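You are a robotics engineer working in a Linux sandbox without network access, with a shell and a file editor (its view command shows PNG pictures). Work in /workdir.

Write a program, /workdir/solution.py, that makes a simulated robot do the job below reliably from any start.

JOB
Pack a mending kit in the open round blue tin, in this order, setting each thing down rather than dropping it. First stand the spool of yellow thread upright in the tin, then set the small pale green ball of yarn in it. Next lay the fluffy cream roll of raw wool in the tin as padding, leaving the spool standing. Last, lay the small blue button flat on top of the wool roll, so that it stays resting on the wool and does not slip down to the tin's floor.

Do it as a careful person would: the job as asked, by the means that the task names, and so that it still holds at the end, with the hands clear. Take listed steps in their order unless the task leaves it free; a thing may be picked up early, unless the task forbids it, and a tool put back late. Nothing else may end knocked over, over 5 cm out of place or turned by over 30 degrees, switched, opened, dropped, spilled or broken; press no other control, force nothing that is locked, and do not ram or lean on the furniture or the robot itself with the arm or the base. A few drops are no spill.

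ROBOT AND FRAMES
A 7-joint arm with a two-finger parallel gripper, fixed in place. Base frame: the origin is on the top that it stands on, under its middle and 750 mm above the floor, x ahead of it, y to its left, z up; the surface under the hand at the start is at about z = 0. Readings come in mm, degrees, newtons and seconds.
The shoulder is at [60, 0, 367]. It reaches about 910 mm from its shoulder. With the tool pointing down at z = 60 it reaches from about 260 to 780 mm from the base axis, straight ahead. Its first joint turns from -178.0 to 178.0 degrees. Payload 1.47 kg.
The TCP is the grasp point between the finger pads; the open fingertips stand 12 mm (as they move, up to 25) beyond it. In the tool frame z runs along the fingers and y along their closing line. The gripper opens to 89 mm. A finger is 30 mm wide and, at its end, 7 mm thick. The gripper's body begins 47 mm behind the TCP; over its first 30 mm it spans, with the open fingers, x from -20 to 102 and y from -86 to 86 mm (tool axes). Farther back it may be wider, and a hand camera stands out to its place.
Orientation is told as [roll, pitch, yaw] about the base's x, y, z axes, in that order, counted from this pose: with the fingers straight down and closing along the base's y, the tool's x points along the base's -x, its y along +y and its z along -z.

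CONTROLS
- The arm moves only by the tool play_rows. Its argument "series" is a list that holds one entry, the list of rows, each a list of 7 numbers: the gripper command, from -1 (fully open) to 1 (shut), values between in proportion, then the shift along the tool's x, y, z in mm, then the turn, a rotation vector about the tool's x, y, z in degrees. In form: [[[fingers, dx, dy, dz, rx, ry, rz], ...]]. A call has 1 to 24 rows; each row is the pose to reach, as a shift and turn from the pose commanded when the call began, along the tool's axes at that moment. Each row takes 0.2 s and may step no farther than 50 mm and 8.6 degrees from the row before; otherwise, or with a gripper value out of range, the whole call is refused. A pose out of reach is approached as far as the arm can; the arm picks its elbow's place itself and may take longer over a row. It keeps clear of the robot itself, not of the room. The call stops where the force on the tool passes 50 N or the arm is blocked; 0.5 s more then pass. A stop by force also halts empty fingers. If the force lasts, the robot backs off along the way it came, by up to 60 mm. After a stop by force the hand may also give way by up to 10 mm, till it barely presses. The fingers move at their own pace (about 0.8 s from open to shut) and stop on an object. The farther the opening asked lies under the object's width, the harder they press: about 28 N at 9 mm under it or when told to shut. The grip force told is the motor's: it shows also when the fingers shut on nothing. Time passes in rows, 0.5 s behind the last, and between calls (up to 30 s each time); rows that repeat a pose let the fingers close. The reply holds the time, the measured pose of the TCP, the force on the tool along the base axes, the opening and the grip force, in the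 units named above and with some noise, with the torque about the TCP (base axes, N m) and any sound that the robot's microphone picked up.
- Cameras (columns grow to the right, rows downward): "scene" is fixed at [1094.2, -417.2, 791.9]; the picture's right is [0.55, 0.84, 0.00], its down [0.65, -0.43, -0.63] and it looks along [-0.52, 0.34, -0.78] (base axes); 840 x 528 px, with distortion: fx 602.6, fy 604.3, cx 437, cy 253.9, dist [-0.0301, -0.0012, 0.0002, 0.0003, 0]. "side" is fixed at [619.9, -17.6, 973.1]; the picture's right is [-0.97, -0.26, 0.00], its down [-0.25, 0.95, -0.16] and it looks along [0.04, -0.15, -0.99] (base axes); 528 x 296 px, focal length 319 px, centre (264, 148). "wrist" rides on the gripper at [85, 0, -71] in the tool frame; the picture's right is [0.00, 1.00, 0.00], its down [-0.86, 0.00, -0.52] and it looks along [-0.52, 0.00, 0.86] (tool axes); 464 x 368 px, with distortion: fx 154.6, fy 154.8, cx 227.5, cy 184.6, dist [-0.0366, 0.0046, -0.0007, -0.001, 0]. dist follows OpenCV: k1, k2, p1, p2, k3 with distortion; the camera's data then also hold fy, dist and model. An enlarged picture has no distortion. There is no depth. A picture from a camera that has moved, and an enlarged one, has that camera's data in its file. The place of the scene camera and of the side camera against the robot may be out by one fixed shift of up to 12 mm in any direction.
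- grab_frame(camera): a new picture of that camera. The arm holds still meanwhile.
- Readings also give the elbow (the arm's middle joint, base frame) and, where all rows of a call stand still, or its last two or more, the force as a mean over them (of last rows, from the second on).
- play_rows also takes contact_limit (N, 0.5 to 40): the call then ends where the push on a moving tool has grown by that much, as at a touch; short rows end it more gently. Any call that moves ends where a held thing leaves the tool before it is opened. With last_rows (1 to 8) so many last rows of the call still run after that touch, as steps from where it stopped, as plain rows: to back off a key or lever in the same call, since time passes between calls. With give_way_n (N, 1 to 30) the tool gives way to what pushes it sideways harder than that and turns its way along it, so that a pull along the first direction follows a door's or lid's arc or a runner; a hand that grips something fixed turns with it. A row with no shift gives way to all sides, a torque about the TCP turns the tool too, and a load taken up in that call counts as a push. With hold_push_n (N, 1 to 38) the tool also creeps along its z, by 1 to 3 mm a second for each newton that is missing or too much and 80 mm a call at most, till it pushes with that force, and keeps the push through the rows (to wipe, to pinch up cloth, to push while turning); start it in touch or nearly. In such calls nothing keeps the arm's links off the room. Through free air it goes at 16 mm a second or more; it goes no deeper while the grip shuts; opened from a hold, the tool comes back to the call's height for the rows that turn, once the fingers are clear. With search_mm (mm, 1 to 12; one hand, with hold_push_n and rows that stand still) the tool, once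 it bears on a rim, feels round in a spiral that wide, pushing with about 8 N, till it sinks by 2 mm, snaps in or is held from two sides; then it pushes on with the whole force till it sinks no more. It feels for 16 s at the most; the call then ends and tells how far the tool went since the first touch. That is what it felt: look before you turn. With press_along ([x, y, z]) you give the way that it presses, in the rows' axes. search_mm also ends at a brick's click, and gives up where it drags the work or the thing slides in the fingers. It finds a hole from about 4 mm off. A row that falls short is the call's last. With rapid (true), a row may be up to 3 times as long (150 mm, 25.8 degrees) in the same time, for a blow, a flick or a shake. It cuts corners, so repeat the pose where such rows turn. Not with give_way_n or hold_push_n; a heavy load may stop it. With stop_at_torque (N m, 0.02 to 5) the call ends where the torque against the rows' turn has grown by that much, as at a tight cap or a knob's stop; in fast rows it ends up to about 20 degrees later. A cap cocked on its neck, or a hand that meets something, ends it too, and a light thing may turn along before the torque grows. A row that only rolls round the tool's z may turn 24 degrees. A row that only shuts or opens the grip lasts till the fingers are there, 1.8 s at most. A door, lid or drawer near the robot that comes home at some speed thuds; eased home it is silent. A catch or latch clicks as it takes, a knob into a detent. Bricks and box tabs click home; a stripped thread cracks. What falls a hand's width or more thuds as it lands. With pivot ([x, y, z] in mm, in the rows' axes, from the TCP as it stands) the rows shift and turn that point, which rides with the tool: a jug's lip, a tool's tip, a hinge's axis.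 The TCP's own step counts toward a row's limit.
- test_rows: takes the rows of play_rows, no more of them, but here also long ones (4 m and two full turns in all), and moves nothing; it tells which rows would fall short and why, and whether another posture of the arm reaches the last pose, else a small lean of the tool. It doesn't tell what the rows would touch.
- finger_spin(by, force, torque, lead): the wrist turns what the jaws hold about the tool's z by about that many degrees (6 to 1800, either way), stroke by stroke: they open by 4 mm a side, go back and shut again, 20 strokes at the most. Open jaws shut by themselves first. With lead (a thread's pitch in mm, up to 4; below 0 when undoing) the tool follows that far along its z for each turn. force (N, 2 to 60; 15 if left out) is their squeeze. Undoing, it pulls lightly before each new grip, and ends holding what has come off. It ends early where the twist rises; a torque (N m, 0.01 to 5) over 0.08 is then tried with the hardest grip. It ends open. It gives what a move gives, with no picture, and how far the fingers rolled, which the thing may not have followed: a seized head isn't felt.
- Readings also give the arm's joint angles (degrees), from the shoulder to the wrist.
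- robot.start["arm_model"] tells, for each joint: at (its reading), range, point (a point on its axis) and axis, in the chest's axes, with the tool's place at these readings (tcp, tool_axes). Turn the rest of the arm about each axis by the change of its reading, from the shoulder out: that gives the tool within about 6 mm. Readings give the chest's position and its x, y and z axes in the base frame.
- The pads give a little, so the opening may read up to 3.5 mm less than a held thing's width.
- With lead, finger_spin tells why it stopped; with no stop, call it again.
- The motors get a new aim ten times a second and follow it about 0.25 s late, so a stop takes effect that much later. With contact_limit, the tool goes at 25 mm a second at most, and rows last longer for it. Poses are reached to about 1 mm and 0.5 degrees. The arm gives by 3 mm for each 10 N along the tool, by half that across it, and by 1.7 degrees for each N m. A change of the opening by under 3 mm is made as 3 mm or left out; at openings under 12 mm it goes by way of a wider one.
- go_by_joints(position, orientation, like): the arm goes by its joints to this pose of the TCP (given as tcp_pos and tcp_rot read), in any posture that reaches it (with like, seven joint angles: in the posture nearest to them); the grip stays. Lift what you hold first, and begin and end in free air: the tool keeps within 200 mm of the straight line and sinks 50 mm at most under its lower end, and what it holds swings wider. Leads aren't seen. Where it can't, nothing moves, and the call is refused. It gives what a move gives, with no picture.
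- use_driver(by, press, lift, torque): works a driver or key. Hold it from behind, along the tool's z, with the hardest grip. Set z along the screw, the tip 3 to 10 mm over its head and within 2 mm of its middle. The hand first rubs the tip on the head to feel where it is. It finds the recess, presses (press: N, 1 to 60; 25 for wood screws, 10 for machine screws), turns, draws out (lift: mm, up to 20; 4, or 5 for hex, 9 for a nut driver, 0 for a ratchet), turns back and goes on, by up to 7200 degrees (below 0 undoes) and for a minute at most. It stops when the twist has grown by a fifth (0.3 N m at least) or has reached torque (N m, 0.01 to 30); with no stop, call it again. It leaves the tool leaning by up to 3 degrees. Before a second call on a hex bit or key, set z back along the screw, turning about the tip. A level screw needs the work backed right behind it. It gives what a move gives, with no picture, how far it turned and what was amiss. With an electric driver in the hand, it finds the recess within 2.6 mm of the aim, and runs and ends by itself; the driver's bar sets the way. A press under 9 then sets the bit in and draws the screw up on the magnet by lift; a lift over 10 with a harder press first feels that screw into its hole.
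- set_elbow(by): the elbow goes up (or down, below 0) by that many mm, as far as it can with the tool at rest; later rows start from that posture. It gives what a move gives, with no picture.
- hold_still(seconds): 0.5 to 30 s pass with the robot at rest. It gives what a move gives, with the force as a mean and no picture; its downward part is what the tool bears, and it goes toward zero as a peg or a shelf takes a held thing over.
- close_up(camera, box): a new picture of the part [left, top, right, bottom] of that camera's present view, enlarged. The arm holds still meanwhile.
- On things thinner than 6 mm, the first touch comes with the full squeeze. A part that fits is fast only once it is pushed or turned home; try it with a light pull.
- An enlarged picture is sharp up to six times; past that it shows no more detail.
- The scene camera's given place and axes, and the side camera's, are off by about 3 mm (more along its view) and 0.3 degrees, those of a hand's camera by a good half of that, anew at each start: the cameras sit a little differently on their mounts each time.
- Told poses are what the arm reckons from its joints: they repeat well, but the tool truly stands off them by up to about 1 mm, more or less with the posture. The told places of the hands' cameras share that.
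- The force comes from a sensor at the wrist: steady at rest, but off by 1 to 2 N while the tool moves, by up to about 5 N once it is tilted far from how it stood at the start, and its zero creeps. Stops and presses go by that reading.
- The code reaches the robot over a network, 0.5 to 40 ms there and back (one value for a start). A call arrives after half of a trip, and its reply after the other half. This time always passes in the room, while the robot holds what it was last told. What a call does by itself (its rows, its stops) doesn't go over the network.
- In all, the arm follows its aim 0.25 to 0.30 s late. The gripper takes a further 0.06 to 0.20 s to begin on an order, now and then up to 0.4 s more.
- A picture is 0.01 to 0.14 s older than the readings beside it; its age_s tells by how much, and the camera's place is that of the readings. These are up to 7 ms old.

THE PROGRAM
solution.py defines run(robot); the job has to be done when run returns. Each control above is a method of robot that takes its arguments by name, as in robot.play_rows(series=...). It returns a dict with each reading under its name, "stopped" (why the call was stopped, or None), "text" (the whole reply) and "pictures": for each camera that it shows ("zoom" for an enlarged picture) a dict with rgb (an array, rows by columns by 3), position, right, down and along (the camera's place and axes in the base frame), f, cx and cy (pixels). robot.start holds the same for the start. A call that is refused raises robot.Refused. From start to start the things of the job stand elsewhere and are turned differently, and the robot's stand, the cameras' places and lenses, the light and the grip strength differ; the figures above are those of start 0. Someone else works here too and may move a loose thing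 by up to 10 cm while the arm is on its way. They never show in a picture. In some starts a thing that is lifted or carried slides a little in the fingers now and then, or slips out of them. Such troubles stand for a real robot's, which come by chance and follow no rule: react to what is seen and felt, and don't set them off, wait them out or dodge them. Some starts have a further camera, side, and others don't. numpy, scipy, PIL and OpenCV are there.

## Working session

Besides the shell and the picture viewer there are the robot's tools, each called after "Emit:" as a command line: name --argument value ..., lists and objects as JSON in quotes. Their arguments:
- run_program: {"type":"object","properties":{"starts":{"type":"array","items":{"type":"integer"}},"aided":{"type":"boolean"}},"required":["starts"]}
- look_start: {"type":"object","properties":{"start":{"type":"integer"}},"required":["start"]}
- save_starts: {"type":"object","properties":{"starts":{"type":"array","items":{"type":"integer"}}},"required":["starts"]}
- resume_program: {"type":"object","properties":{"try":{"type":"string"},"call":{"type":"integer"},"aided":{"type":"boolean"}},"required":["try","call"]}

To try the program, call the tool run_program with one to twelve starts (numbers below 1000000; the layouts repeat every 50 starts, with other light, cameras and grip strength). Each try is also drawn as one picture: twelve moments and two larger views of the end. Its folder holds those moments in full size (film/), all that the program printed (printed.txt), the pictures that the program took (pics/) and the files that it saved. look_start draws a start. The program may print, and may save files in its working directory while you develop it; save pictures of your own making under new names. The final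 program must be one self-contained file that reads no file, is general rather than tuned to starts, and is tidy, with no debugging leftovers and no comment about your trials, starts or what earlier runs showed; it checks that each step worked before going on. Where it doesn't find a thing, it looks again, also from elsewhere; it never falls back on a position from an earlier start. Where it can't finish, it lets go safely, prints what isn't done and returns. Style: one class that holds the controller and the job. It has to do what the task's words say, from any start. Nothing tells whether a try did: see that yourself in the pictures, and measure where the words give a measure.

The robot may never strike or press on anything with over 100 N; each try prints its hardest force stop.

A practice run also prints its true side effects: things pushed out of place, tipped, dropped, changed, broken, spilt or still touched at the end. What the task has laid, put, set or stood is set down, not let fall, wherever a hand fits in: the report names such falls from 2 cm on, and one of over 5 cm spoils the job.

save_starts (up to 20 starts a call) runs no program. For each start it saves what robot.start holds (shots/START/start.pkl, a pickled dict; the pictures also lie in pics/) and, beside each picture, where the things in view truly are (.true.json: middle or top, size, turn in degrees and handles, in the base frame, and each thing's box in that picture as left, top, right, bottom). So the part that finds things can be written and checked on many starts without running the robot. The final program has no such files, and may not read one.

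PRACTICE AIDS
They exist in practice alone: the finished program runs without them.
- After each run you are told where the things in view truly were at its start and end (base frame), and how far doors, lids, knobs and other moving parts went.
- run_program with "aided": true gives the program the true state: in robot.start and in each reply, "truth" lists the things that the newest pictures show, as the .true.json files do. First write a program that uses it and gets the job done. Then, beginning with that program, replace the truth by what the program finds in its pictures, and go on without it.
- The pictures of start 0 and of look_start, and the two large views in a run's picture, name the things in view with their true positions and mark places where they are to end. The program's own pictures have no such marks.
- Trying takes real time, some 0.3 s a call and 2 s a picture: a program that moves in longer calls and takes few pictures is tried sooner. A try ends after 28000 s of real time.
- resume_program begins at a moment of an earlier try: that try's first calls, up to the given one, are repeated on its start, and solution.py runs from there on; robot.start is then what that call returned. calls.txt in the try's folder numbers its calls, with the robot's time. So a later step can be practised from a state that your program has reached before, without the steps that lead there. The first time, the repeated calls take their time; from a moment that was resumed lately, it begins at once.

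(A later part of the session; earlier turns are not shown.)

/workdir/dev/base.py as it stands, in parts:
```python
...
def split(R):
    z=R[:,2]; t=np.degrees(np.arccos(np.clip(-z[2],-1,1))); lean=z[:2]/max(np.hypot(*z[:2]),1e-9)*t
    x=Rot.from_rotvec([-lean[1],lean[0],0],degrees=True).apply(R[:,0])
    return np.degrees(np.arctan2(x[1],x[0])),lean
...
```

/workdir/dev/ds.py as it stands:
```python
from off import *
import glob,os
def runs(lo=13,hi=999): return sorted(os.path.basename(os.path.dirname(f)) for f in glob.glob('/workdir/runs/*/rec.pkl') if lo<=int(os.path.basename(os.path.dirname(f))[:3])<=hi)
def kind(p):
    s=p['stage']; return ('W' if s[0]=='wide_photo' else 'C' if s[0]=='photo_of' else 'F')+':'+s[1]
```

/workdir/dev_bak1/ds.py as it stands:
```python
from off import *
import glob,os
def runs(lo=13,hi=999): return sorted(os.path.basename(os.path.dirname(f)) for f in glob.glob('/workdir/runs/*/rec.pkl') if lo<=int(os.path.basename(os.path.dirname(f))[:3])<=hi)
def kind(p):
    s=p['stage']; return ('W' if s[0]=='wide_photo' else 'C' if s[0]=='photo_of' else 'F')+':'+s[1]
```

Emit:
run_program --starts '[200,201,202,203,205,206,207,209,211,212,213,214]' --aided false

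```text
start 200: the program ran to its end; ended at 376 s after 183 calls; force stops 0; side effects: none; picture: runs/055_start200/film.png
truly, at the start (base frame, mm): thread spool middle [876.0, -224.0, 22.0], turned -80.0 degrees; bobbin tin middle [672.0, -63.0, 43.0], turned -45.0 degrees; small green yarn ball middle [722.0, 196.0, 14.0]; roll of raw wool middle [741.0, -359.0, 11.0], turned -116.0 degrees; button middle [825.0, -149.0, 2.0], turned -158.0 degrees; wide shed stick middle [481.0, -205.0, 4.0], turned -45.0 degrees; waxing sponge middle [608.0, -197.0, 14.0]; sanding block middle [502.0, -92.0, 15.0], turned -41.0 degrees
truly, at the end (base frame, mm): thread spool middle [661.0, 7.0, 26.0], turned 54.0 degrees; bobbin tin middle [672.0, -63.0, 43.0], turned -45.0 degrees; small green yarn ball middle [656.0, -104.0, 18.0]; roll of raw wool middle [704.0, -55.0, 15.0], turned -13.0 degrees; button middle [703.0, -55.0, 27.0], turned 165.0 degrees; sanding block middle [502.0, -92.0, 15.0], turned -41.0 degrees; wide shed stick middle [481.0, -205.0, 4.0], turned -45.0 degrees; waxing sponge middle [608.0, -197.0, 14.0]; warp thread middle [426.0, 175.0, 23.0]; warp thread middle [424.0, 179.0, 23.0]; warp thread middle [421.0, 184.0, 23.0]; warp thread middle [418.0, 189.0, 23.0]; warp thread middle [415.0, 194.0, 23.0]; warp thread middle [413.0, 198.0, 23.0]; warp thread middle [410.0, 203.0, 23.0]; warp thread middle [407.0, 207.0, 23.0]
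truly, parts that move: licker-in roller turns from 0 (shut) to 360 (open) degrees: 0 at the start, 0 to 0 on the way, 0 at the end; drum carder crank turns from 0 (shut) to 360 (open) degrees: 0 at the start, 0 to 0 on the way, 0 at the end

start 201: the program ran to its end; ended at 362 s after 177 calls; force stops 0; side effects: none; picture: runs/055_start201/film.png
truly, at the start (base frame, mm): thread spool middle [717.0, 469.0, 22.0], turned 94.0 degrees; bobbin tin middle [470.0, 430.0, 43.0], turned 0.0 degrees; small green yarn ball middle [322.0, 649.0, 14.0]; roll of raw wool middle [666.0, 320.0, 11.0], turned 42.0 degrees; button middle [674.0, 163.0, 2.0], turned 75.0 degrees; warp thread middle [128.0, 425.0, 23.0]; warp thread middle [123.0, 426.0, 23.0]; warp thread middle [117.0, 428.0, 23.0]; warp thread middle [113.0, 429.0, 23.0]; warp thread middle [107.0, 430.0, 23.0]; warp thread middle [102.0, 432.0, 23.0]; grooved heddle bar middle [12.0, 383.0, 31.0], turned -104.0 degrees; warp thread middle [96.0, 433.0, 23.0]; warp thread middle [92.0, 434.0, 23.0]; warp thread middle [86.0, 436.0, 23.0]; warp thread middle [81.0, 437.0, 23.0]
truly, at the end (base frame, mm): thread spool middle [438.0, 478.0, 26.0], turned -144.0 degrees; bobbin tin middle [470.0, 430.0, 43.0], turned 0.0 degrees; small green yarn ball middle [502.0, 397.0, 18.0]; roll of raw wool middle [496.0, 457.0, 15.0], turned 31.0 degrees; button middle [495.0, 456.0, 27.0], turned 91.0 degrees; sanding block middle [370.0, 290.0, 15.0], turned 4.0 degrees; wide shed stick middle [435.0, 195.0, 4.0], turned 0.0 degrees; waxing sponge middle [520.0, 290.0, 14.0]; warp thread middle [128.0, 425.0, 23.0]; warp thread middle [123.0, 426.0, 23.0]; warp thread middle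 [117.0, 428.0, 23.0]; warp thread middle [113.0, 429.0, 23.0]; warp thread middle [107.0, 430.0, 23.0]; warp thread middle [102.0, 432.0, 23.0]; white skein middle [368.0, 597.0, 19.0]; warp thread middle [96.0, 433.0, 23.0]
truly, parts that move: licker-in roller turns from 0 (shut) to 360 (open) degrees: 0 at the start, 0 to 0 on the way, 0 at the end; drum carder crank turns from 0 (shut) to 360 (open) degrees: 0 at the start, 0 to 0 on the way, 0 at the end

start 202: the program ran to its end; ended at 332 s after 177 calls; force stops 0; side effects: none; picture: runs/055_start202/film.png
truly, at the start (base frame, mm): thread spool middle [718.0, 485.0, 22.0], turned 40.0 degrees; bobbin tin middle [520.0, 430.0, 43.0], turned 0.0 degrees; small green yarn ball middle [372.0, 649.0, 14.0]; roll of raw wool middle [755.0, 369.0, 11.0], turned -175.0 degrees; button middle [691.0, 207.0, 2.0], turned -48.0 degrees; wide shed stick middle [485.0, 195.0, 4.0], turned 0.0 degrees; sanding block middle [420.0, 290.0, 15.0], turned 4.0 degrees; waxing sponge middle [570.0, 290.0, 14.0]
truly, at the end (base frame, mm): thread spool middle [478.0, 468.0, 26.0], turned 137.0 degrees; bobbin tin middle [520.0, 430.0, 43.0], turned 0.0 degrees; small green yarn ball middle [550.0, 383.0, 18.0]; roll of raw wool middle [546.0, 442.0, 15.0], turned -137.0 degrees; button middle [550.0, 446.0, 27.0], turned -24.0 degrees; sanding block middle [420.0, 290.0, 15.0], turned 4.0 degrees; wide shed stick middle [485.0, 195.0, 4.0], turned 0.0 degrees; waxing sponge middle [570.0, 290.0, 14.0]; warp thread middle [178.0, 425.0, 23.0]; warp thread middle [173.0, 426.0, 23.0]; warp thread middle [167.0, 428.0, 23.0]; warp thread middle [163.0, 429.0, 23.0]; warp thread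 middle [157.0, 430.0, 23.0]; warp thread middle [152.0, 432.0, 23.0]; warp thread middle [146.0, 433.0, 23.0]; white skein middle [418.0, 597.0, 19.0]
truly, parts that move: licker-in roller turns from 0 (shut) to 360 (open) degrees: 0 at the start, 0 to 0 on the way, 0 at the end; drum carder crank turns from 0 (shut) to 360 (open) degrees: 0 at the start, 0 to 0 on the way, 0 at the end

start 203: the program ran to its end; ended at 393 s after 188 calls; force stops 0; side effects: none; picture: runs/055_start203/film.png
truly, at the start (base frame, mm): thread spool middle [716.0, 471.0, 22.0], turned -74.0 degrees; bobbin tin middle [470.0, 430.0, 43.0], turned 0.0 degrees; small green yarn ball middle [322.0, 649.0, 14.0]; roll of raw wool middle [719.0, 240.0, 11.0], turned -27.0 degrees; button middle [671.0, 171.0, 2.0], turned -125.0 degrees; sanding block middle [370.0, 290.0, 15.0], turned 4.0 degrees; wide shed stick middle [435.0, 195.0, 4.0], turned 0.0 degrees; waxing sponge middle [520.0, 290.0, 14.0]; thread spool middle [640.0, 435.0, 22.0], turned 0.0 degrees; warp thread middle [128.0, 425.0, 23.0]; warp thread middle [123.0, 426.0, 23.0]; white skein middle [368.0, 597.0, 19.0]; warp thread middle [117.0, 428.0, 23.0]; warp thread middle [113.0, 429.0, 23.0]; warp thread middle [107.0, 430.0, 23.0]; thread spool middle [640.0, 535.0, 22.0], turned 80.0 degrees
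truly, at the end (base frame, mm): thread spool middle [426.0, 466.0, 26.0], turned 62.0 degrees; bobbin tin middle [470.0, 430.0, 43.0], turned 0.0 degrees; small green yarn ball middle [503.0, 388.0, 18.0]; roll of raw wool middle [498.0, 446.0, 15.0], turned -134.0 degrees; button middle [501.0, 448.0, 27.0], turned -94.0 degrees; sanding block middle [370.0, 290.0, 15.0], turned 4.0 degrees; wide shed stick middle [435.0, 195.0, 4.0], turned 0.0 degrees; waxing sponge middle [520.0, 290.0, 14.0]; warp thread middle [128.0, 425.0, 23.0]; warp thread middle [123.0, 426.0, 23.0]; warp thread middle [117.0, 428.0, 23.0]; warp thread middle [113.0, 429.0, 23.0]; warp thread middle [107.0, 430.0, 23.0]; warp thread middle [102.0, 432.0, 23.0]; warp thread middle [96.0, 433.0, 23.0]; white skein middle [368.0, 597.0, 19.0]
truly, parts that move: licker-in roller turns from 0 (shut) to 360 (open) degrees: 0 at the start, 0 to 0 on the way, 0 at the end; drum carder crank turns from 0 (shut) to 360 (open) degrees: 0 at the start, 0 to 0 on the way, 0 at the end

start 205: the program ran to its end; ended at 354 s after 180 calls; force stops 0; side effects: none; picture: runs/055_start205/film.png
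truly, at the start (base frame, mm): thread spool middle [692.0, 485.0, 22.0], turned -138.0 degrees; bobbin tin middle [470.0, 430.0, 43.0], turned 0.0 degrees; small green yarn ball middle [322.0, 649.0, 14.0]; roll of raw wool middle [714.0, 395.0, 11.0], turned -69.0 degrees; button middle [629.0, 159.0, 2.0], turned -41.0 degrees; warp thread middle [128.0, 425.0, 23.0]; warp thread middle [123.0, 426.0, 23.0]; warp thread middle [117.0, 428.0, 23.0]; warp thread middle [113.0, 429.0, 23.0]; warp thread middle [107.0, 430.0, 23.0]; warp thread middle [102.0, 432.0, 23.0]; warp thread middle [96.0, 433.0, 23.0]; warp thread middle [92.0, 434.0, 23.0]; warp thread middle [86.0, 436.0, 23.0]; warp thread middle [81.0, 437.0, 23.0]; warp thread middle [75.0, 435.0, 23.0]
truly, at the end (base frame, mm): thread spool middle [425.0, 466.0, 26.0], turned -15.0 degrees; bobbin tin middle [470.0, 430.0, 43.0], turned 0.0 degrees; small green yarn ball middle [503.0, 396.0, 18.0]; roll of raw wool middle [491.0, 458.0, 15.0], turned -152.0 degrees; button middle [499.0, 462.0, 27.0], turned -61.0 degrees; sanding block middle [370.0, 290.0, 15.0], turned 4.0 degrees; wide shed stick middle [435.0, 195.0, 4.0], turned 0.0 degrees; waxing sponge middle [520.0, 290.0, 14.0]; warp thread middle [128.0, 425.0, 23.0]; warp thread middle [123.0, 426.0, 23.0]; warp thread middle [117.0, 428.0, 23.0]; warp thread middle [113.0, 429.0, 23.0]; warp thread middle [107.0, 430.0, 23.0]; warp thread middle [102.0, 432.0, 23.0]; white skein middle [368.0, 597.0, 19.0]; warp thread middle [96.0, 433.0, 23.0]
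truly, parts that move: licker-in roller turns from 0 (shut) to 360 (open) degrees: 0 at the start, 0 to 0 on the way, 0 at the end; drum carder crank turns from 0 (shut) to 360 (open) degrees: 0 at the start, 0 to 0 on the way, 0 at the end

start 206: the program ran to its end; ended at 367 s after 184 calls; force stops 0; side effects: none; picture: runs/055_start206/film.png
truly, at the start (base frame, mm): thread spool middle [663.0, 487.0, 22.0], turned 97.0 degrees; bobbin tin middle [420.0, 430.0, 43.0], turned 0.0 degrees; small green yarn ball middle [272.0, 649.0, 14.0]; roll of raw wool middle [598.0, 300.0, 11.0], turned 74.0 degrees; button middle [679.0, 426.0, 2.0], turned 167.0 degrees; waxing sponge middle [470.0, 290.0, 14.0]; wide shed stick middle [385.0, 195.0, 4.0], turned 0.0 degrees; sanding block middle [320.0, 290.0, 15.0], turned 4.0 degrees; thread spool middle [590.0, 435.0, 22.0], turned 0.0 degrees; thread spool middle [590.0, 535.0, 22.0], turned 80.0 degrees; licker-in roller middle [828.0, 336.0, 79.0], turned to 0.0 degrees (shut 0.0, open 360.0); drum carder crank middle [833.0, 440.0, 106.0], turned to 0.0 degrees (shut 0.0, open 360.0)
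truly, at the end (base frame, mm): thread spool middle [375.0, 462.0, 26.0], turned -121.0 degrees; bobbin tin middle [420.0, 430.0, 43.0], turned 0.0 degrees; small green yarn ball middle [457.0, 399.0, 18.0]; roll of raw wool middle [448.0, 458.0, 15.0], turned 50.0 degrees; button middle [439.0, 446.0, 27.0], turned -148.0 degrees; sanding block middle [320.0, 290.0, 15.0], turned 4.0 degrees; wide shed stick middle [385.0, 195.0, 4.0], turned 0.0 degrees; waxing sponge middle [470.0, 290.0, 14.0]; warp thread middle [78.0, 425.0, 23.0]; warp thread middle [73.0, 426.0, 23.0]; warp thread middle [67.0, 428.0, 23.0]; warp thread middle [63.0, 429.0, 23.0]; white skein middle [318.0, 597.0, 19.0]; warp thread middle [57.0, 430.0, 23.0]; warp thread middle [52.0, 432.0, 23.0]; thread spool middle [590.0, 435.0, 22.0], turned 0.0 degrees
truly, parts that move: licker-in roller turns from 0 (shut) to 360 (open) degrees: 0 at the start, 0 to 0 on the way, 0 at the end; drum carder crank turns from 0 (shut) to 360 (open) degrees: 0 at the start, 0 to 0 on the way, 0 at the end

start 207: the program ran to its end; ended at 346 s after 179 calls; force stops 0; side effects: none; picture: runs/055_start207/film.png
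truly, at the start (base frame, mm): thread spool middle [706.0, 473.0, 22.0], turned -152.0 degrees; bobbin tin middle [470.0, 430.0, 43.0], turned 0.0 degrees; small green yarn ball middle [322.0, 649.0, 14.0]; roll of raw wool middle [724.0, 353.0, 11.0], turned -166.0 degrees; button middle [616.0, 198.0, 2.0], turned 54.0 degrees; grooved heddle bar middle [12.0, 383.0, 31.0], turned -104.0 degrees; warp thread middle [107.0, 430.0, 23.0]; warp thread middle [113.0, 429.0, 23.0]; warp thread middle [56.0, 426.0, 23.0]; warp thread middle [102.0, 432.0, 23.0]; warp thread middle [117.0, 428.0, 23.0]; warp thread middle [62.0, 429.0, 23.0]; warp thread middle [96.0, 433.0, 23.0]; warp thread middle [69.0, 432.0, 23.0]; warp thread middle [123.0, 426.0, 23.0]; warp thread middle [92.0, 434.0, 23.0]
truly, at the end (base frame, mm): thread spool middle [426.0, 467.0, 26.0], turned -44.0 degrees; bobbin tin middle [470.0, 430.0, 43.0], turned 0.0 degrees; small green yarn ball middle [505.0, 397.0, 18.0]; roll of raw wool middle [495.0, 454.0, 15.0], turned -133.0 degrees; button middle [500.0, 459.0, 27.0], turned 82.0 degrees; sanding block middle [370.0, 290.0, 15.0], turned 4.0 degrees; wide shed stick middle [435.0, 195.0, 4.0], turned 0.0 degrees; waxing sponge middle [520.0, 290.0, 14.0]; warp thread middle [128.0, 425.0, 23.0]; warp thread middle [123.0, 426.0, 23.0]; warp thread middle [117.0, 428.0, 23.0]; warp thread middle [113.0, 429.0, 23.0]; warp thread middle [107.0, 430.0, 23.0]; warp thread middle [102.0, 432.0, 23.0]; white skein middle [368.0, 597.0, 19.0]; warp thread middle [96.0, 433.0, 23.0]
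truly, parts that move: licker-in roller turns from 0 (shut) to 360 (open) degrees: 0 at the start, 0 to 0 on the way, 0 at the end; drum carder crank turns from 0 (shut) to 360 (open) degrees: 0 at the start, 0 to 0 on the way, 0 at the end

start 209: the program ran to its end; ended at 358 s after 186 calls; force stops 0; side effects: none; picture: runs/055_start209/film.png
truly, at the start (base frame, mm): thread spool middle [665.0, 487.0, 22.0], turned -58.0 degrees; bobbin tin middle [420.0, 430.0, 43.0], turned 0.0 degrees; small green yarn ball middle [272.0, 649.0, 14.0]; roll of raw wool middle [590.0, 152.0, 11.0], turned 70.0 degrees; button middle [590.0, 339.0, 2.0], turned -20.0 degrees; wide shed stick middle [385.0, 195.0, 4.0], turned 0.0 degrees; waxing sponge middle [470.0, 290.0, 14.0]; sanding block middle [320.0, 290.0, 15.0], turned 4.0 degrees
truly, at the end (base frame, mm): thread spool middle [375.0, 463.0, 26.0], turned 84.0 degrees; bobbin tin middle [420.0, 430.0, 43.0], turned 0.0 degrees; small green yarn ball middle [457.0, 387.0, 18.0]; roll of raw wool middle [447.0, 445.0, 15.0], turned 50.0 degrees; button middle [446.0, 442.0, 27.0], turned 0.0 degrees; sanding block middle [320.0, 290.0, 15.0], turned 4.0 degrees; wide shed stick middle [385.0, 195.0, 4.0], turned 0.0 degrees; waxing sponge middle [470.0, 290.0, 14.0]; warp thread middle [78.0, 425.0, 23.0]; warp thread middle [73.0, 426.0, 23.0]; warp thread middle [67.0, 428.0, 23.0]; warp thread middle [63.0, 429.0, 23.0]; white skein middle [318.0, 597.0, 19.0]; warp thread middle [57.0, 430.0, 23.0]; warp thread middle [52.0, 432.0, 23.0]; thread spool middle [590.0, 435.0, 22.0], turned 0.0 degrees
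truly, parts that move: licker-in roller turns from 0 (shut) to 360 (open) degrees: 0 at the start, 0 to 0 on the way, 0 at the end; drum carder crank turns from 0 (shut) to 360 (open) degrees: 0 at the start, 0 to 0 on the way, 0 at the end

start 211: the program ran to its end; ended at 434 s after 224 calls; force stops 0; side effects: none; picture: runs/055_start211/film.png
truly, at the start (base frame, mm): thread spool middle [704.0, 473.0, 22.0], turned 63.0 degrees; bobbin tin middle [470.0, 430.0, 43.0], turned 0.0 degrees; small green yarn ball middle [322.0, 649.0, 14.0]; roll of raw wool middle [640.0, 211.0, 11.0], turned 57.0 degrees; button middle [714.0, 227.0, 2.0], turned -103.0 degrees; wide shed stick middle [435.0, 195.0, 4.0], turned 0.0 degrees; sanding block middle [370.0, 290.0, 15.0], turned 4.0 degrees; waxing sponge middle [520.0, 290.0, 14.0]
truly, at the end (base frame, mm): thread spool middle [402.0, 443.0, 26.0], turned 170.0 degrees; bobbin tin middle [470.0, 430.0, 43.0], turned 0.0 degrees; small green yarn ball middle [503.0, 399.0, 18.0]; roll of raw wool middle [485.0, 456.0, 15.0], turned 46.0 degrees; button middle [485.0, 453.0, 27.0], turned -118.0 degrees; sanding block middle [370.0, 290.0, 15.0], turned 4.0 degrees; wide shed stick middle [435.0, 195.0, 4.0], turned 0.0 degrees; waxing sponge middle [520.0, 290.0, 14.0]; warp thread middle [128.0, 425.0, 23.0]; warp thread middle [123.0, 426.0, 23.0]; warp thread middle [117.0, 428.0, 23.0]; warp thread middle [113.0, 429.0, 23.0]; warp thread middle [107.0, 430.0, 23.0]; warp thread middle [102.0, 432.0, 23.0]; warp thread middle [96.0, 433.0, 23.0]; white skein middle [368.0, 597.0, 19.0]
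truly, parts that move: licker-in roller turns from 0 (shut) to 360 (open) degrees: 0 at the start, 0 to 0 on the way, 0 at the end; drum carder crank turns from 0 (shut) to 360 (open) degrees: 0 at the start, 0 to 0 on the way, 0 at the end

start 212: the program ran to its end; ended at 353 s after 180 calls; force stops 0; side effects: none; picture: runs/055_start212/film.png
truly, at the start (base frame, mm): thread spool middle [670.0, 469.0, 22.0], turned 119.0 degrees; bobbin tin middle [420.0, 430.0, 43.0], turned 0.0 degrees; small green yarn ball middle [272.0, 649.0, 14.0]; roll of raw wool middle [567.0, 318.0, 11.0], turned 108.0 degrees; button middle [671.0, 262.0, 2.0], turned 163.0 degrees; wide shed stick middle [385.0, 195.0, 4.0], turned 0.0 degrees; waxing sponge middle [470.0, 290.0, 14.0]; sanding block middle [320.0, 290.0, 15.0], turned 4.0 degrees; thread spool middle [590.0, 435.0, 22.0], turned 0.0 degrees
truly, at the end (base frame, mm): thread spool middle [375.0, 475.0, 26.0], turned -87.0 degrees; bobbin tin middle [420.0, 430.0, 43.0], turned 0.0 degrees; small green yarn ball middle [456.0, 389.0, 18.0]; roll of raw wool middle [448.0, 446.0, 15.0], turned 50.0 degrees; button middle [447.0, 445.0, 27.0], turned 155.0 degrees; sanding block middle [320.0, 290.0, 15.0], turned 4.0 degrees; wide shed stick middle [385.0, 195.0, 4.0], turned 0.0 degrees; waxing sponge middle [470.0, 290.0, 14.0]; warp thread middle [78.0, 425.0, 23.0]; warp thread middle [73.0, 426.0, 23.0]; warp thread middle [67.0, 428.0, 23.0]; warp thread middle [63.0, 429.0, 23.0]; white skein middle [318.0, 597.0, 19.0]; warp thread middle [57.0, 430.0, 23.0]; warp thread middle [52.0, 432.0, 23.0]; thread spool middle [590.0, 435.0, 22.0], turned 0.0 degrees
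truly, parts that move: licker-in roller turns from 0 (shut) to 360 (open) degrees: 0 at the start, 0 to 0 on the way, 0 at the end; drum carder crank turns from 0 (shut) to 360 (open) degrees: 0 at the start, 0 to 0 on the way, 0 at the end

start 213: the program ran to its end; ended at 373 s after 188 calls; force stops 0; side effects: none; picture: runs/055_start213/film.png
truly, at the start (base frame, mm): thread spool middle [618.0, 485.0, 22.0], turned 40.0 degrees; bobbin tin middle [420.0, 430.0, 43.0], turned 0.0 degrees; small green yarn ball middle [272.0, 649.0, 14.0]; roll of raw wool middle [659.0, 243.0, 11.0], turned -13.0 degrees; button middle [672.0, 448.0, 2.0], turned 49.0 degrees; warp thread middle [31.0, 437.0, 23.0]; warp thread middle [36.0, 436.0, 23.0]; warp thread middle [25.0, 435.0, 23.0]; warp thread middle [42.0, 434.0, 23.0]; warp thread middle [46.0, 433.0, 23.0]; warp thread middle [19.0, 432.0, 23.0]; warp thread middle [52.0, 432.0, 23.0]; warp thread middle [57.0, 430.0, 23.0]; warp thread middle [12.0, 429.0, 23.0]; warp thread middle [63.0, 429.0, 23.0]; warp thread middle [6.0, 426.0, 23.0]
truly, at the end (base frame, mm): thread spool middle [373.0, 463.0, 26.0], turned 179.0 degrees; bobbin tin middle [420.0, 430.0, 43.0], turned 0.0 degrees; small green yarn ball middle [456.0, 389.0, 18.0]; roll of raw wool middle [446.0, 446.0, 15.0], turned 50.0 degrees; button middle [437.0, 433.0, 27.0], turned -25.0 degrees; sanding block middle [320.0, 290.0, 15.0], turned 4.0 degrees; wide shed stick middle [385.0, 195.0, 4.0], turned 0.0 degrees; waxing sponge middle [470.0, 290.0, 14.0]; warp thread middle [78.0, 425.0, 23.0]; warp thread middle [73.0, 426.0, 23.0]; warp thread middle [67.0, 428.0, 23.0]; warp thread middle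 [63.0, 429.0, 23.0]; white skein middle [318.0, 597.0, 19.0]; warp thread middle [57.0, 430.0, 23.0]; warp thread middle [52.0, 432.0, 23.0]; thread spool middle [590.0, 435.0, 22.0], turned 0.0 degrees
truly, parts that move: licker-in roller turns from 0 (shut) to 360 (open) degrees: 0 at the start, 0 to 0 on the way, 0 at the end; drum carder crank turns from 0 (shut) to 360 (open) degrees: 0 at the start, 0 to 0 on the way, 0 at the end

start 214: the program ran to its end; ended at 357 s after 181 calls; force stops 0; side effects: none; picture: runs/055_start214/film.png
truly, at the start (base frame, mm): thread spool middle [632.0, 484.0, 22.0], turned 68.0 degrees; bobbin tin middle [420.0, 430.0, 43.0], turned 0.0 degrees; small green yarn ball middle [272.0, 649.0, 14.0]; roll of raw wool middle [643.0, 355.0, 11.0], turned -106.0 degrees; button middle [659.0, 274.0, 2.0], turned 90.0 degrees; waxing sponge middle [470.0, 290.0, 14.0]; wide shed stick middle [385.0, 195.0, 4.0], turned 0.0 degrees; sanding block middle [320.0, 290.0, 15.0], turned 4.0 degrees; thread spool middle [590.0, 435.0, 22.0], turned 0.0 degrees; thread spool middle [590.0, 535.0, 22.0], turned 80.0 degrees; licker-in roller middle [828.0, 336.0, 79.0], turned to 0.0 degrees (shut 0.0, open 360.0); drum carder crank middle [833.0, 440.0, 106.0], turned to 0.0 degrees (shut 0.0, open 360.0)
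truly, at the end (base frame, mm): thread spool middle [372.0, 463.0, 26.0], turned -160.0 degrees; bobbin tin middle [420.0, 430.0, 43.0], turned 0.0 degrees; small green yarn ball middle [458.0, 397.0, 18.0]; roll of raw wool middle [436.0, 460.0, 15.0], turned 50.0 degrees; button middle [435.0, 457.0, 27.0], turned 91.0 degrees; sanding block middle [320.0, 290.0, 15.0], turned 4.0 degrees; wide shed stick middle [385.0, 195.0, 4.0], turned 0.0 degrees; waxing sponge middle [470.0, 290.0, 14.0]; warp thread middle [78.0, 425.0, 23.0]; warp thread middle [73.0, 426.0, 23.0]; warp thread middle [67.0, 428.0, 23.0]; warp thread middle [63.0, 429.0, 23.0]; white skein middle [318.0, 597.0, 19.0]; warp thread middle [57.0, 430.0, 23.0]; warp thread middle [52.0, 432.0, 23.0]; thread spool middle [590.0, 435.0, 22.0], turned 0.0 degrees
truly, parts that move: licker-in roller turns from 0 (shut) to 360 (open) degrees: 0 at the start, 0 to 0 on the way, 0 at the end; drum carder crank turns from 0 (shut) to 360 (open) degrees: 0 at the start, 0 to 0 on the way, 0 at the end
```

```bash
cd /workdir; for d in runs/055_*; do echo "$d: $(cat $d/printed.txt | head -5)"; done; head -c 2500 runs/055_start211/calls.txt; echo; wc -l runs/055_start211/calls.txt; cmp solution.py runs/055_start211/solution.py && echo same
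```

```text
runs/055_start200: 
runs/055_start201: 
runs/055_start202: 
runs/055_start203: 
runs/055_start205: 
runs/055_start206: 
runs/055_start207: 
runs/055_start209: 
runs/055_start211: 
runs/055_start212: 
runs/055_start213: 
runs/055_start214: 
1 6.1 s play_rows
2 7.0 s set_elbow
3 8.8 s go_by_joints
4 12.0 s play_rows
5 12.0 s close_up
6 16.9 s play_rows
7 16.9 s close_up
8 22.4 s play_rows
9 25.7 s play_rows
10 25.7 s close_up
11 32.2 s play_rows
12 32.2 s close_up
13 32.4 s close_up
14 33.8 s play_rows
15 33.8 s close_up
16 33.9 s close_up
17 35.4 s play_rows
18 35.4 s close_up
19 35.4 s close_up
20 38.5 s play_rows
21 38.5 s close_up
22 40.1 s play_rows
23 40.1 s close_up
24 41.6 s play_rows
25 41.6 s close_up
26 49.7 s play_rows
27 55.0 s play_rows
28 57.2 s play_rows
29 59.9 s play_rows
30 59.9 s close_up
31 60.9 s play_rows
32 63.2 s play_rows
33 65.2 s play_rows
34 65.2 s close_up
35 65.4 s close_up
36 67.0 s play_rows
37 67.0 s close_up
38 67.3 s close_up
39 68.7 s play_rows
40 68.7 s close_up
41 68.7 s close_up
42 70.2 s play_rows
43 70.2 s close_up
44 70.3 s close_up
45 73.8 s play_rows
46 73.8 s close_up
47 75.3 s play_rows
48 75.3 s close_up
49 76.9 s play_rows
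50 76.9 s close_up
51 91.7 s play_rows
52 93.2 s play_rows
53 97.8 s play_rows
54 97.8 s close_up
55 99.5 s play_rows
56 104.9 s play_rows
57 106.4 s play_rows
58 106.4 s close_up
59 106.7 s close_up
60 108.1 s play_rows
61 108.1 s close_up
62 108.1 s close_up
63 109.7 s play_rows
64 109.7 s close_up
65 109.7 s close_up
66 113.1 s play_rows
67 113.1 s close_up
68 114.7 s play_rows
69 114.7 s close_up
70 116.2 s play_rows
71 116.2 s close_up
72 131.5 s play_rows
73 133.1 s play_rows
74 137.6 s play_rows
75 142.4 s play_rows
76 147.7 s play_rows
77 149.1 s play_rows
78 150.8 s play_rows
79 152.3 s play_rows
80 153.7 s play_rows
81 165.3 s play_rows
82 166.6 s play_rows
83 168.3 s play_rows
84 173.7 s play_rows
85 175.2 s play_rows
86 175.2 s close_up
87 177.4 s play_rows
88 178.3 s play_rows
89 179.0 s play_rows
90 181.4 s play_rows
91 186.2 s play_rows
92 187.6 s play_rows
93 189.5 s play_rows
94 190.3 s play_rows
95 191.0 s play_rows
96 193.3 s play_rows
97 198.3 s play_rows
98 198.3 s close_up
99 198.5 s close_up
100 204.7 s play_rows
101 204.7 s close_up
102 205.4 s close_up
103 206.9 s play_rows
104 206.9 s close_up
105 207.0 s close_up
106 208.5 s play_rows
107 208.5 s close_up
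108 208.5 s close_up
109 212.9 s play_rows
110 212.9 s close_up
111 214.5 s play_rows
112 214.5 s close_up
113 216.1 s play_rows
114 216.1 s close_up
115 229.0 s play_rows
116 234.4 s play_rows
117 238.1 s play_rows
118 238.1 s close_up
119 241.5 s play_rows
120 243.2 s play_rows
121 245.5 s play_rows
122 246.7 s play_rows
123 252.7 s play_rows
124 
224 runs/055_start211/calls.txt
same
```

View /workdir/runs/055_start211/film.png

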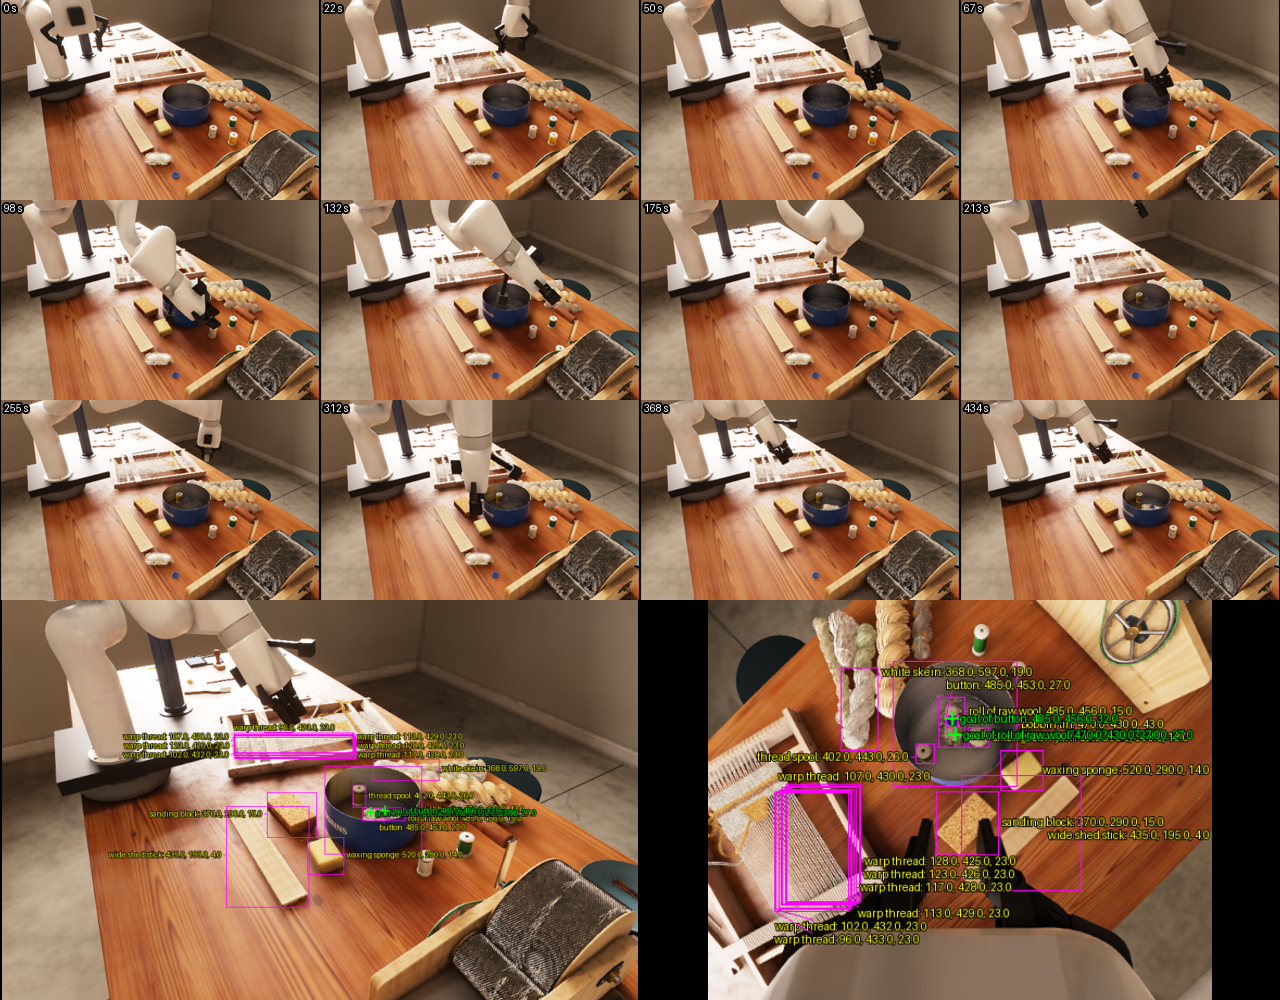

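```bash
cd /workdir; python3 - <<'E'
import glob,re,itertools
for d in sorted(glob.glob('runs/054_*')+glob.glob('runs/055_*')):
    L=[l.split() for l in open(d+'/calls.txt') if l.strip()]
    runs=[];
    for k,g in itertools.groupby(L,key=lambda l:l[3]):
        g=list(g)
        if k=='play_rows' and len(g)>=6: runs.append(f"{float(g[0][1]):.0f}s:{len(g)}")
    print(d[5:],len(L),len(runs),' '.join(runs))
E
```

```text
054_start175 187 8 66s:9 84s:11 156s:9 176s:11 248s:8 280s:11 331s:9 346s:11
054_start176 201 8 62s:8 79s:11 141s:9 162s:12 226s:8 253s:11 331s:9 344s:11
054_start697 272 9 58s:10 120s:10 142s:11 211s:9 233s:11 419s:8 452s:11 504s:9 519s:11
054_start90 187 8 63s:9 81s:11 151s:9 174s:11 252s:8 286s:11 340s:9 354s:11
054_start91 206 8 106s:10 127s:11 192s:8 212s:11 276s:8 310s:11 360s:9 375s:11
054_start92 211 9 70s:8 88s:11 160s:8 181s:11 243s:8 277s:11 326s:9 369s:9 384s:11
054_start93 185 8 65s:8 82s:11 148s:9 170s:11 237s:8 265s:11 314s:9 329s:11
054_start94 194 8 78s:14 135s:13 213s:8 230s:11 295s:8 314s:11 364s:9 381s:11
054_start95 181 8 58s:9 76s:11 146s:9 168s:11 235s:8 258s:11 308s:9 324s:11
054_start96 233 8 94s:10 118s:11 181s:9 202s:12 274s:8 293s:11 395s:13 425s:11
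054_start98 180 8 69s:7 85s:11 158s:8 179s:11 243s:8 277s:11 328s:9 344s:11
054_start99 222 9 69s:11 128s:9 180s:12 245s:9 267s:11 337s:8 364s:11 414s:9 429s:11
055_start200 183 8 75s:11 108s:11 177s:8 197s:11 260s:8 293s:11 344s:9 358s:11
055_start201 177 8 63s:11 96s:12 161s:8 182s:11 244s:8 277s:11 327s:9 343s:11
055_start202 177 8 61s:8 78s:11 138s:9 160s:12 223s:8 249s:11 298s:9 314s:11
055_start203 188 8 59s:11 112s:12 178s:9 200s:12 275s:8 308s:11 358s:9 374s:11
055_start205 180 8 58s:9 77s:11 147s:8 168s:11 234s:8 268s:12 319s:9 335s:11
055_start206 184 8 58s:9 77s:11 144s:9 167s:11 230s:8 262s:11 327s:10 345s:11
055_start207 179 8 58s:10 77s:11 147s:8 168s:11 230s:8 262s:11 311s:9 327s:11
055_start209 186 8 73s:9 93s:11 161s:9 184s:11 252s:8 275s:11 325s:9 340s:11
055_start211 224 8 132s:14 177s:11 242s:9 264s:11 325s:8 350s:11 399s:9 415s:11
055_start212 180 8 64s:10 92s:11 156s:9 177s:11 246s:8 269s:11 320s:9 335s:11
055_start213 188 8 71s:9 90s:11 162s:9 184s:11 250s:8 278s:11 335s:10 353s:11
055_start214 181 8 58s:9 76s:11 150s:8 171s:11 237s:9 273s:11 324s:9 339s:11
```

```bash
cd /workdir; ls runs/054_start92/pics | head -8; ls runs/054_start92/pics | wc -l; sed -n 22,62p runs/054_start697/calls.txt | tr '\n' ';'; echo; echo; sed -n 140,190p runs/054_start92/calls.txt | tr '\n' ';'; echo; echo; sed -n 22,80p runs/054_start99/calls.txt | tr '\n' ';'; echo; cat dev/show.py
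```

```text
000_scene.json
000_scene.png
000_side.json
000_side.png
000_wrist.json
000_wrist.png
004_zoom.json
004_zoom.png
140
22 31.4 s close_up;23 47.9 s play_rows;24 53.2 s play_rows;25 54.9 s play_rows;26 54.9 s close_up;27 58.0 s play_rows;28 58.8 s play_rows;29 61.9 s play_rows;30 63.5 s play_rows;31 65.2 s play_rows;32 66.7 s play_rows;33 67.8 s play_rows;34 68.5 s play_rows;35 70.9 s play_rows;36 74.8 s play_rows;37 74.8 s close_up;38 75.0 s close_up;39 75.1 s close_up;40 75.2 s close_up;41 77.0 s play_rows;42 77.0 s close_up;43 77.2 s close_up;44 79.0 s play_rows;45 79.0 s close_up;46 79.3 s close_up;47 80.7 s play_rows;48 80.7 s close_up;49 80.7 s close_up;50 82.2 s play_rows;51 82.3 s close_up;52 82.3 s close_up;53 85.4 s play_rows;54 85.4 s close_up;55 87.0 s play_rows;56 87.0 s close_up;57 88.6 s play_rows;58 88.6 s close_up;59 107.8 s play_rows;60 113.1 s play_rows;61 114.4 s play_rows;62 117.2 s play_rows;

140 299.5 s play_rows;141 299.5 s close_up;142 299.8 s close_up;143 301.2 s play_rows;144 301.2 s close_up;145 301.2 s close_up;146 302.8 s play_rows;147 302.8 s close_up;148 302.9 s close_up;149 305.9 s play_rows;150 306.0 s close_up;151 307.5 s play_rows;152 307.5 s close_up;153 309.1 s play_rows;154 309.1 s close_up;155 314.0 s play_rows;156 319.4 s play_rows;157 323.2 s play_rows;158 323.2 s close_up;159 326.4 s play_rows;160 329.1 s play_rows;161 330.3 s play_rows;162 331.6 s play_rows;163 333.4 s play_rows;164 334.5 s play_rows;165 335.3 s play_rows;166 338.0 s play_rows;167 340.9 s play_rows;168 340.9 s close_up;169 341.2 s close_up;170 342.8 s play_rows;171 342.8 s close_up;172 343.0 s close_up;173 344.4 s play_rows;174 344.5 s close_up;175 344.5 s close_up;176 346.1 s play_rows;177 346.1 s close_up;178 346.1 s close_up;179 349.2 s play_rows;180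 349.2 s close_up;181 350.8 s play_rows;182 350.8 s close_up;183 352.4 s play_rows;184 352.4 s close_up;185 356.5 s play_rows;186 361.8 s play_rows;187 365.6 s play_rows;188 365.6 s close_up;189 368.8 s play_rows;190 371.2 s play_rows;

22 42.0 s close_up;23 43.5 s play_rows;24 43.6 s close_up;25 45.2 s play_rows;26 45.2 s close_up;27 60.2 s play_rows;28 62.2 s play_rows;29 67.4 s play_rows;30 67.4 s close_up;31 69.0 s play_rows;32 74.4 s play_rows;33 77.6 s play_rows;34 79.4 s play_rows;35 81.2 s play_rows;36 82.9 s play_rows;37 83.9 s play_rows;38 85.3 s play_rows;39 87.0 s play_rows;40 92.6 s play_rows;41 93.8 s play_rows;42 93.8 s close_up;43 94.0 s close_up;44 95.7 s play_rows;45 95.7 s close_up;46 96.0 s close_up;47 97.4 s play_rows;48 97.5 s close_up;49 97.5 s close_up;50 99.1 s play_rows;51 99.2 s close_up;52 99.2 s close_up;53 103.1 s play_rows;54 103.1 s close_up;55 104.7 s play_rows;56 104.8 s close_up;57 106.3 s play_rows;58 106.4 s close_up;59 114.5 s play_rows;60 119.9 s play_rows;61 121.6 s play_rows;62 124.4 s play_rows;63 124.5 s close_up;64 127.7 s play_rows;65 129.5 s play_rows;66 131.1 s play_rows;67 132.4 s play_rows;68 143.5 s play_rows;69 144.5 s play_rows;70 145.9 s play_rows;71 151.2 s play_rows;72 153.0 s play_rows;73 153.1 s close_up;74 154.6 s play_rows;75 158.8 s play_rows;76 159.8 s set_elbow;77 161.9 s go_by_joints;78 164.3 s play_rows;79 164.3 s close_up;80 164.6 s close_up;
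from ds import *
# show.py run cols idx...
d,m=load(sys.argv[1]); cols=int(sys.argv[2]); idx=list(map(int,sys.argv[3:]))
ims=[]
for i in idx:
    im=np.zeros((374,464,3),np.uint8); r=d['pics'][i]['rgb'][:374,:464]; im[:r.shape[0],:r.shape[1]]=r
    cv2.putText(im,f"{i} {kind(d['pics'][i])}",(4,14),0,0.5,(0,255,255),1); ims.append(im)
while len(ims)%cols: ims.append(ims[0]*0)
save('/workdir/dev/m1.png',np.vstack([np.hstack(ims[k:k+cols]) for k in range(0,len(ims),cols)]))
```

```bash
cd /workdir; python3 - <<'E'
import cv2,numpy as np,glob,os,json
def zs(d): return sorted(glob.glob(f'runs/{d}/pics/*_zoom.png'))
for d in ('054_start697','054_start92','054_start99'):
    print(d,[os.path.basename(p)[:3] for p in zs(d)])
E
```

```text
054_start697 ['002', '005', '009', '012', '013', '015', '016', '018', '019', '022', '024', '026', '032', '046', '047', '048', '049', '052', '053', '055', '056', '058', '059', '062', '063', '065', '067', '070', '077', '091', '105', '106', '113', '114', '117', '118', '120', '121', '123', '125', '127', '132', '144', '161', '162', '165', '167', '168', '170', '171', '173', '176', '178', '180', '181', '183', '186', '188', '190', '192', '194', '197', '199', '201', '203', '206', '208', '210', '212', '215', '217', '219', '220', '222', '223', '225', '226', '228', '230', '232', '241', '252', '265', '266', '268', '269', '271', '272', '274', '275', '277', '279', '281', '286', '296', '309', '310']
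054_start92 ['004', '007', '017', '020', '021', '023', '024', '026', '027', '030', '032', '034', '040', '052', '067', '068', '076', '077', '079', '080', '082', '083', '086', '088', '090', '096', '107', '121', '122', '125', '126', '128', '129', '131', '132', '134', '136', '139', '144', '154', '167', '168', '170', '171', '174', '175', '177', '178', '180', '182', '184', '189', '200', '201', '203', '204', '206', '207', '209', '210', '212', '214', '216', '221', '232', '245', '246']
054_start99 ['008', '010', '015', '018', '019', '021', '022', '024', '025', '028', '030', '032', '038', '054', '055', '057', '058', '060', '061', '064', '065', '067', '070', '072', '079', '092', '099', '100', '116', '117', '119', '120', '122', '123', '126', '127', '129', '131', '133', '138', '150', '167', '168', '170', '171', '174', '175', '177', '178', '180', '182', '184', '189', '199', '212', '213', '215', '216', '218', '219', '221', '222', '224', '226', '229', '233', '244', '257', '258']
```

```bash
cd /workdir; python3 - <<'E'
import cv2,numpy as np
rows=[('054_start697',['013','032','046','047','053']),('054_start92',['171','189','200','201','246']),('054_start99',['019','038','055','092','100'])]
out=[]
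for d,ids in rows:
    r=[]
    for i in ids:
        im=cv2.resize(cv2.imread(f'runs/{d}/pics/{i}_zoom.png'),(348,276),interpolation=cv2.INTER_AREA)
        cv2.putText(im,f'{d[9:]}:{i}',(4,16),0,0.6,(0,255,255),2); r.append(im)
    out.append(np.hstack(r))
cv2.imwrite('dev/m2.png',np.vstack(out))
E
```

```text
(no output)
```

View /workdir/dev/m2.png

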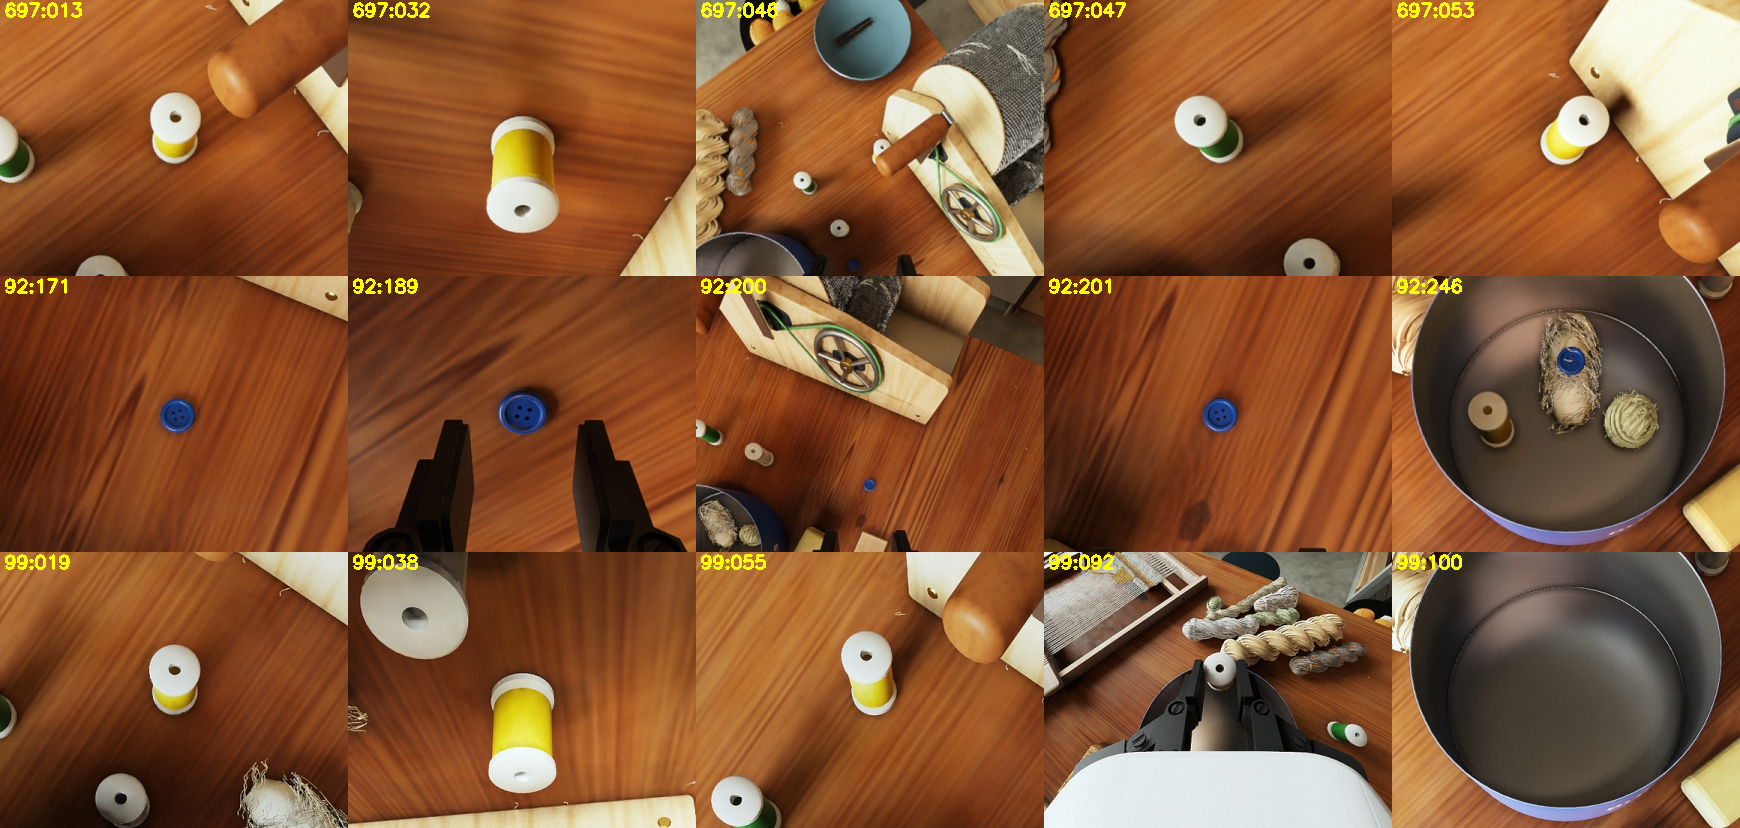

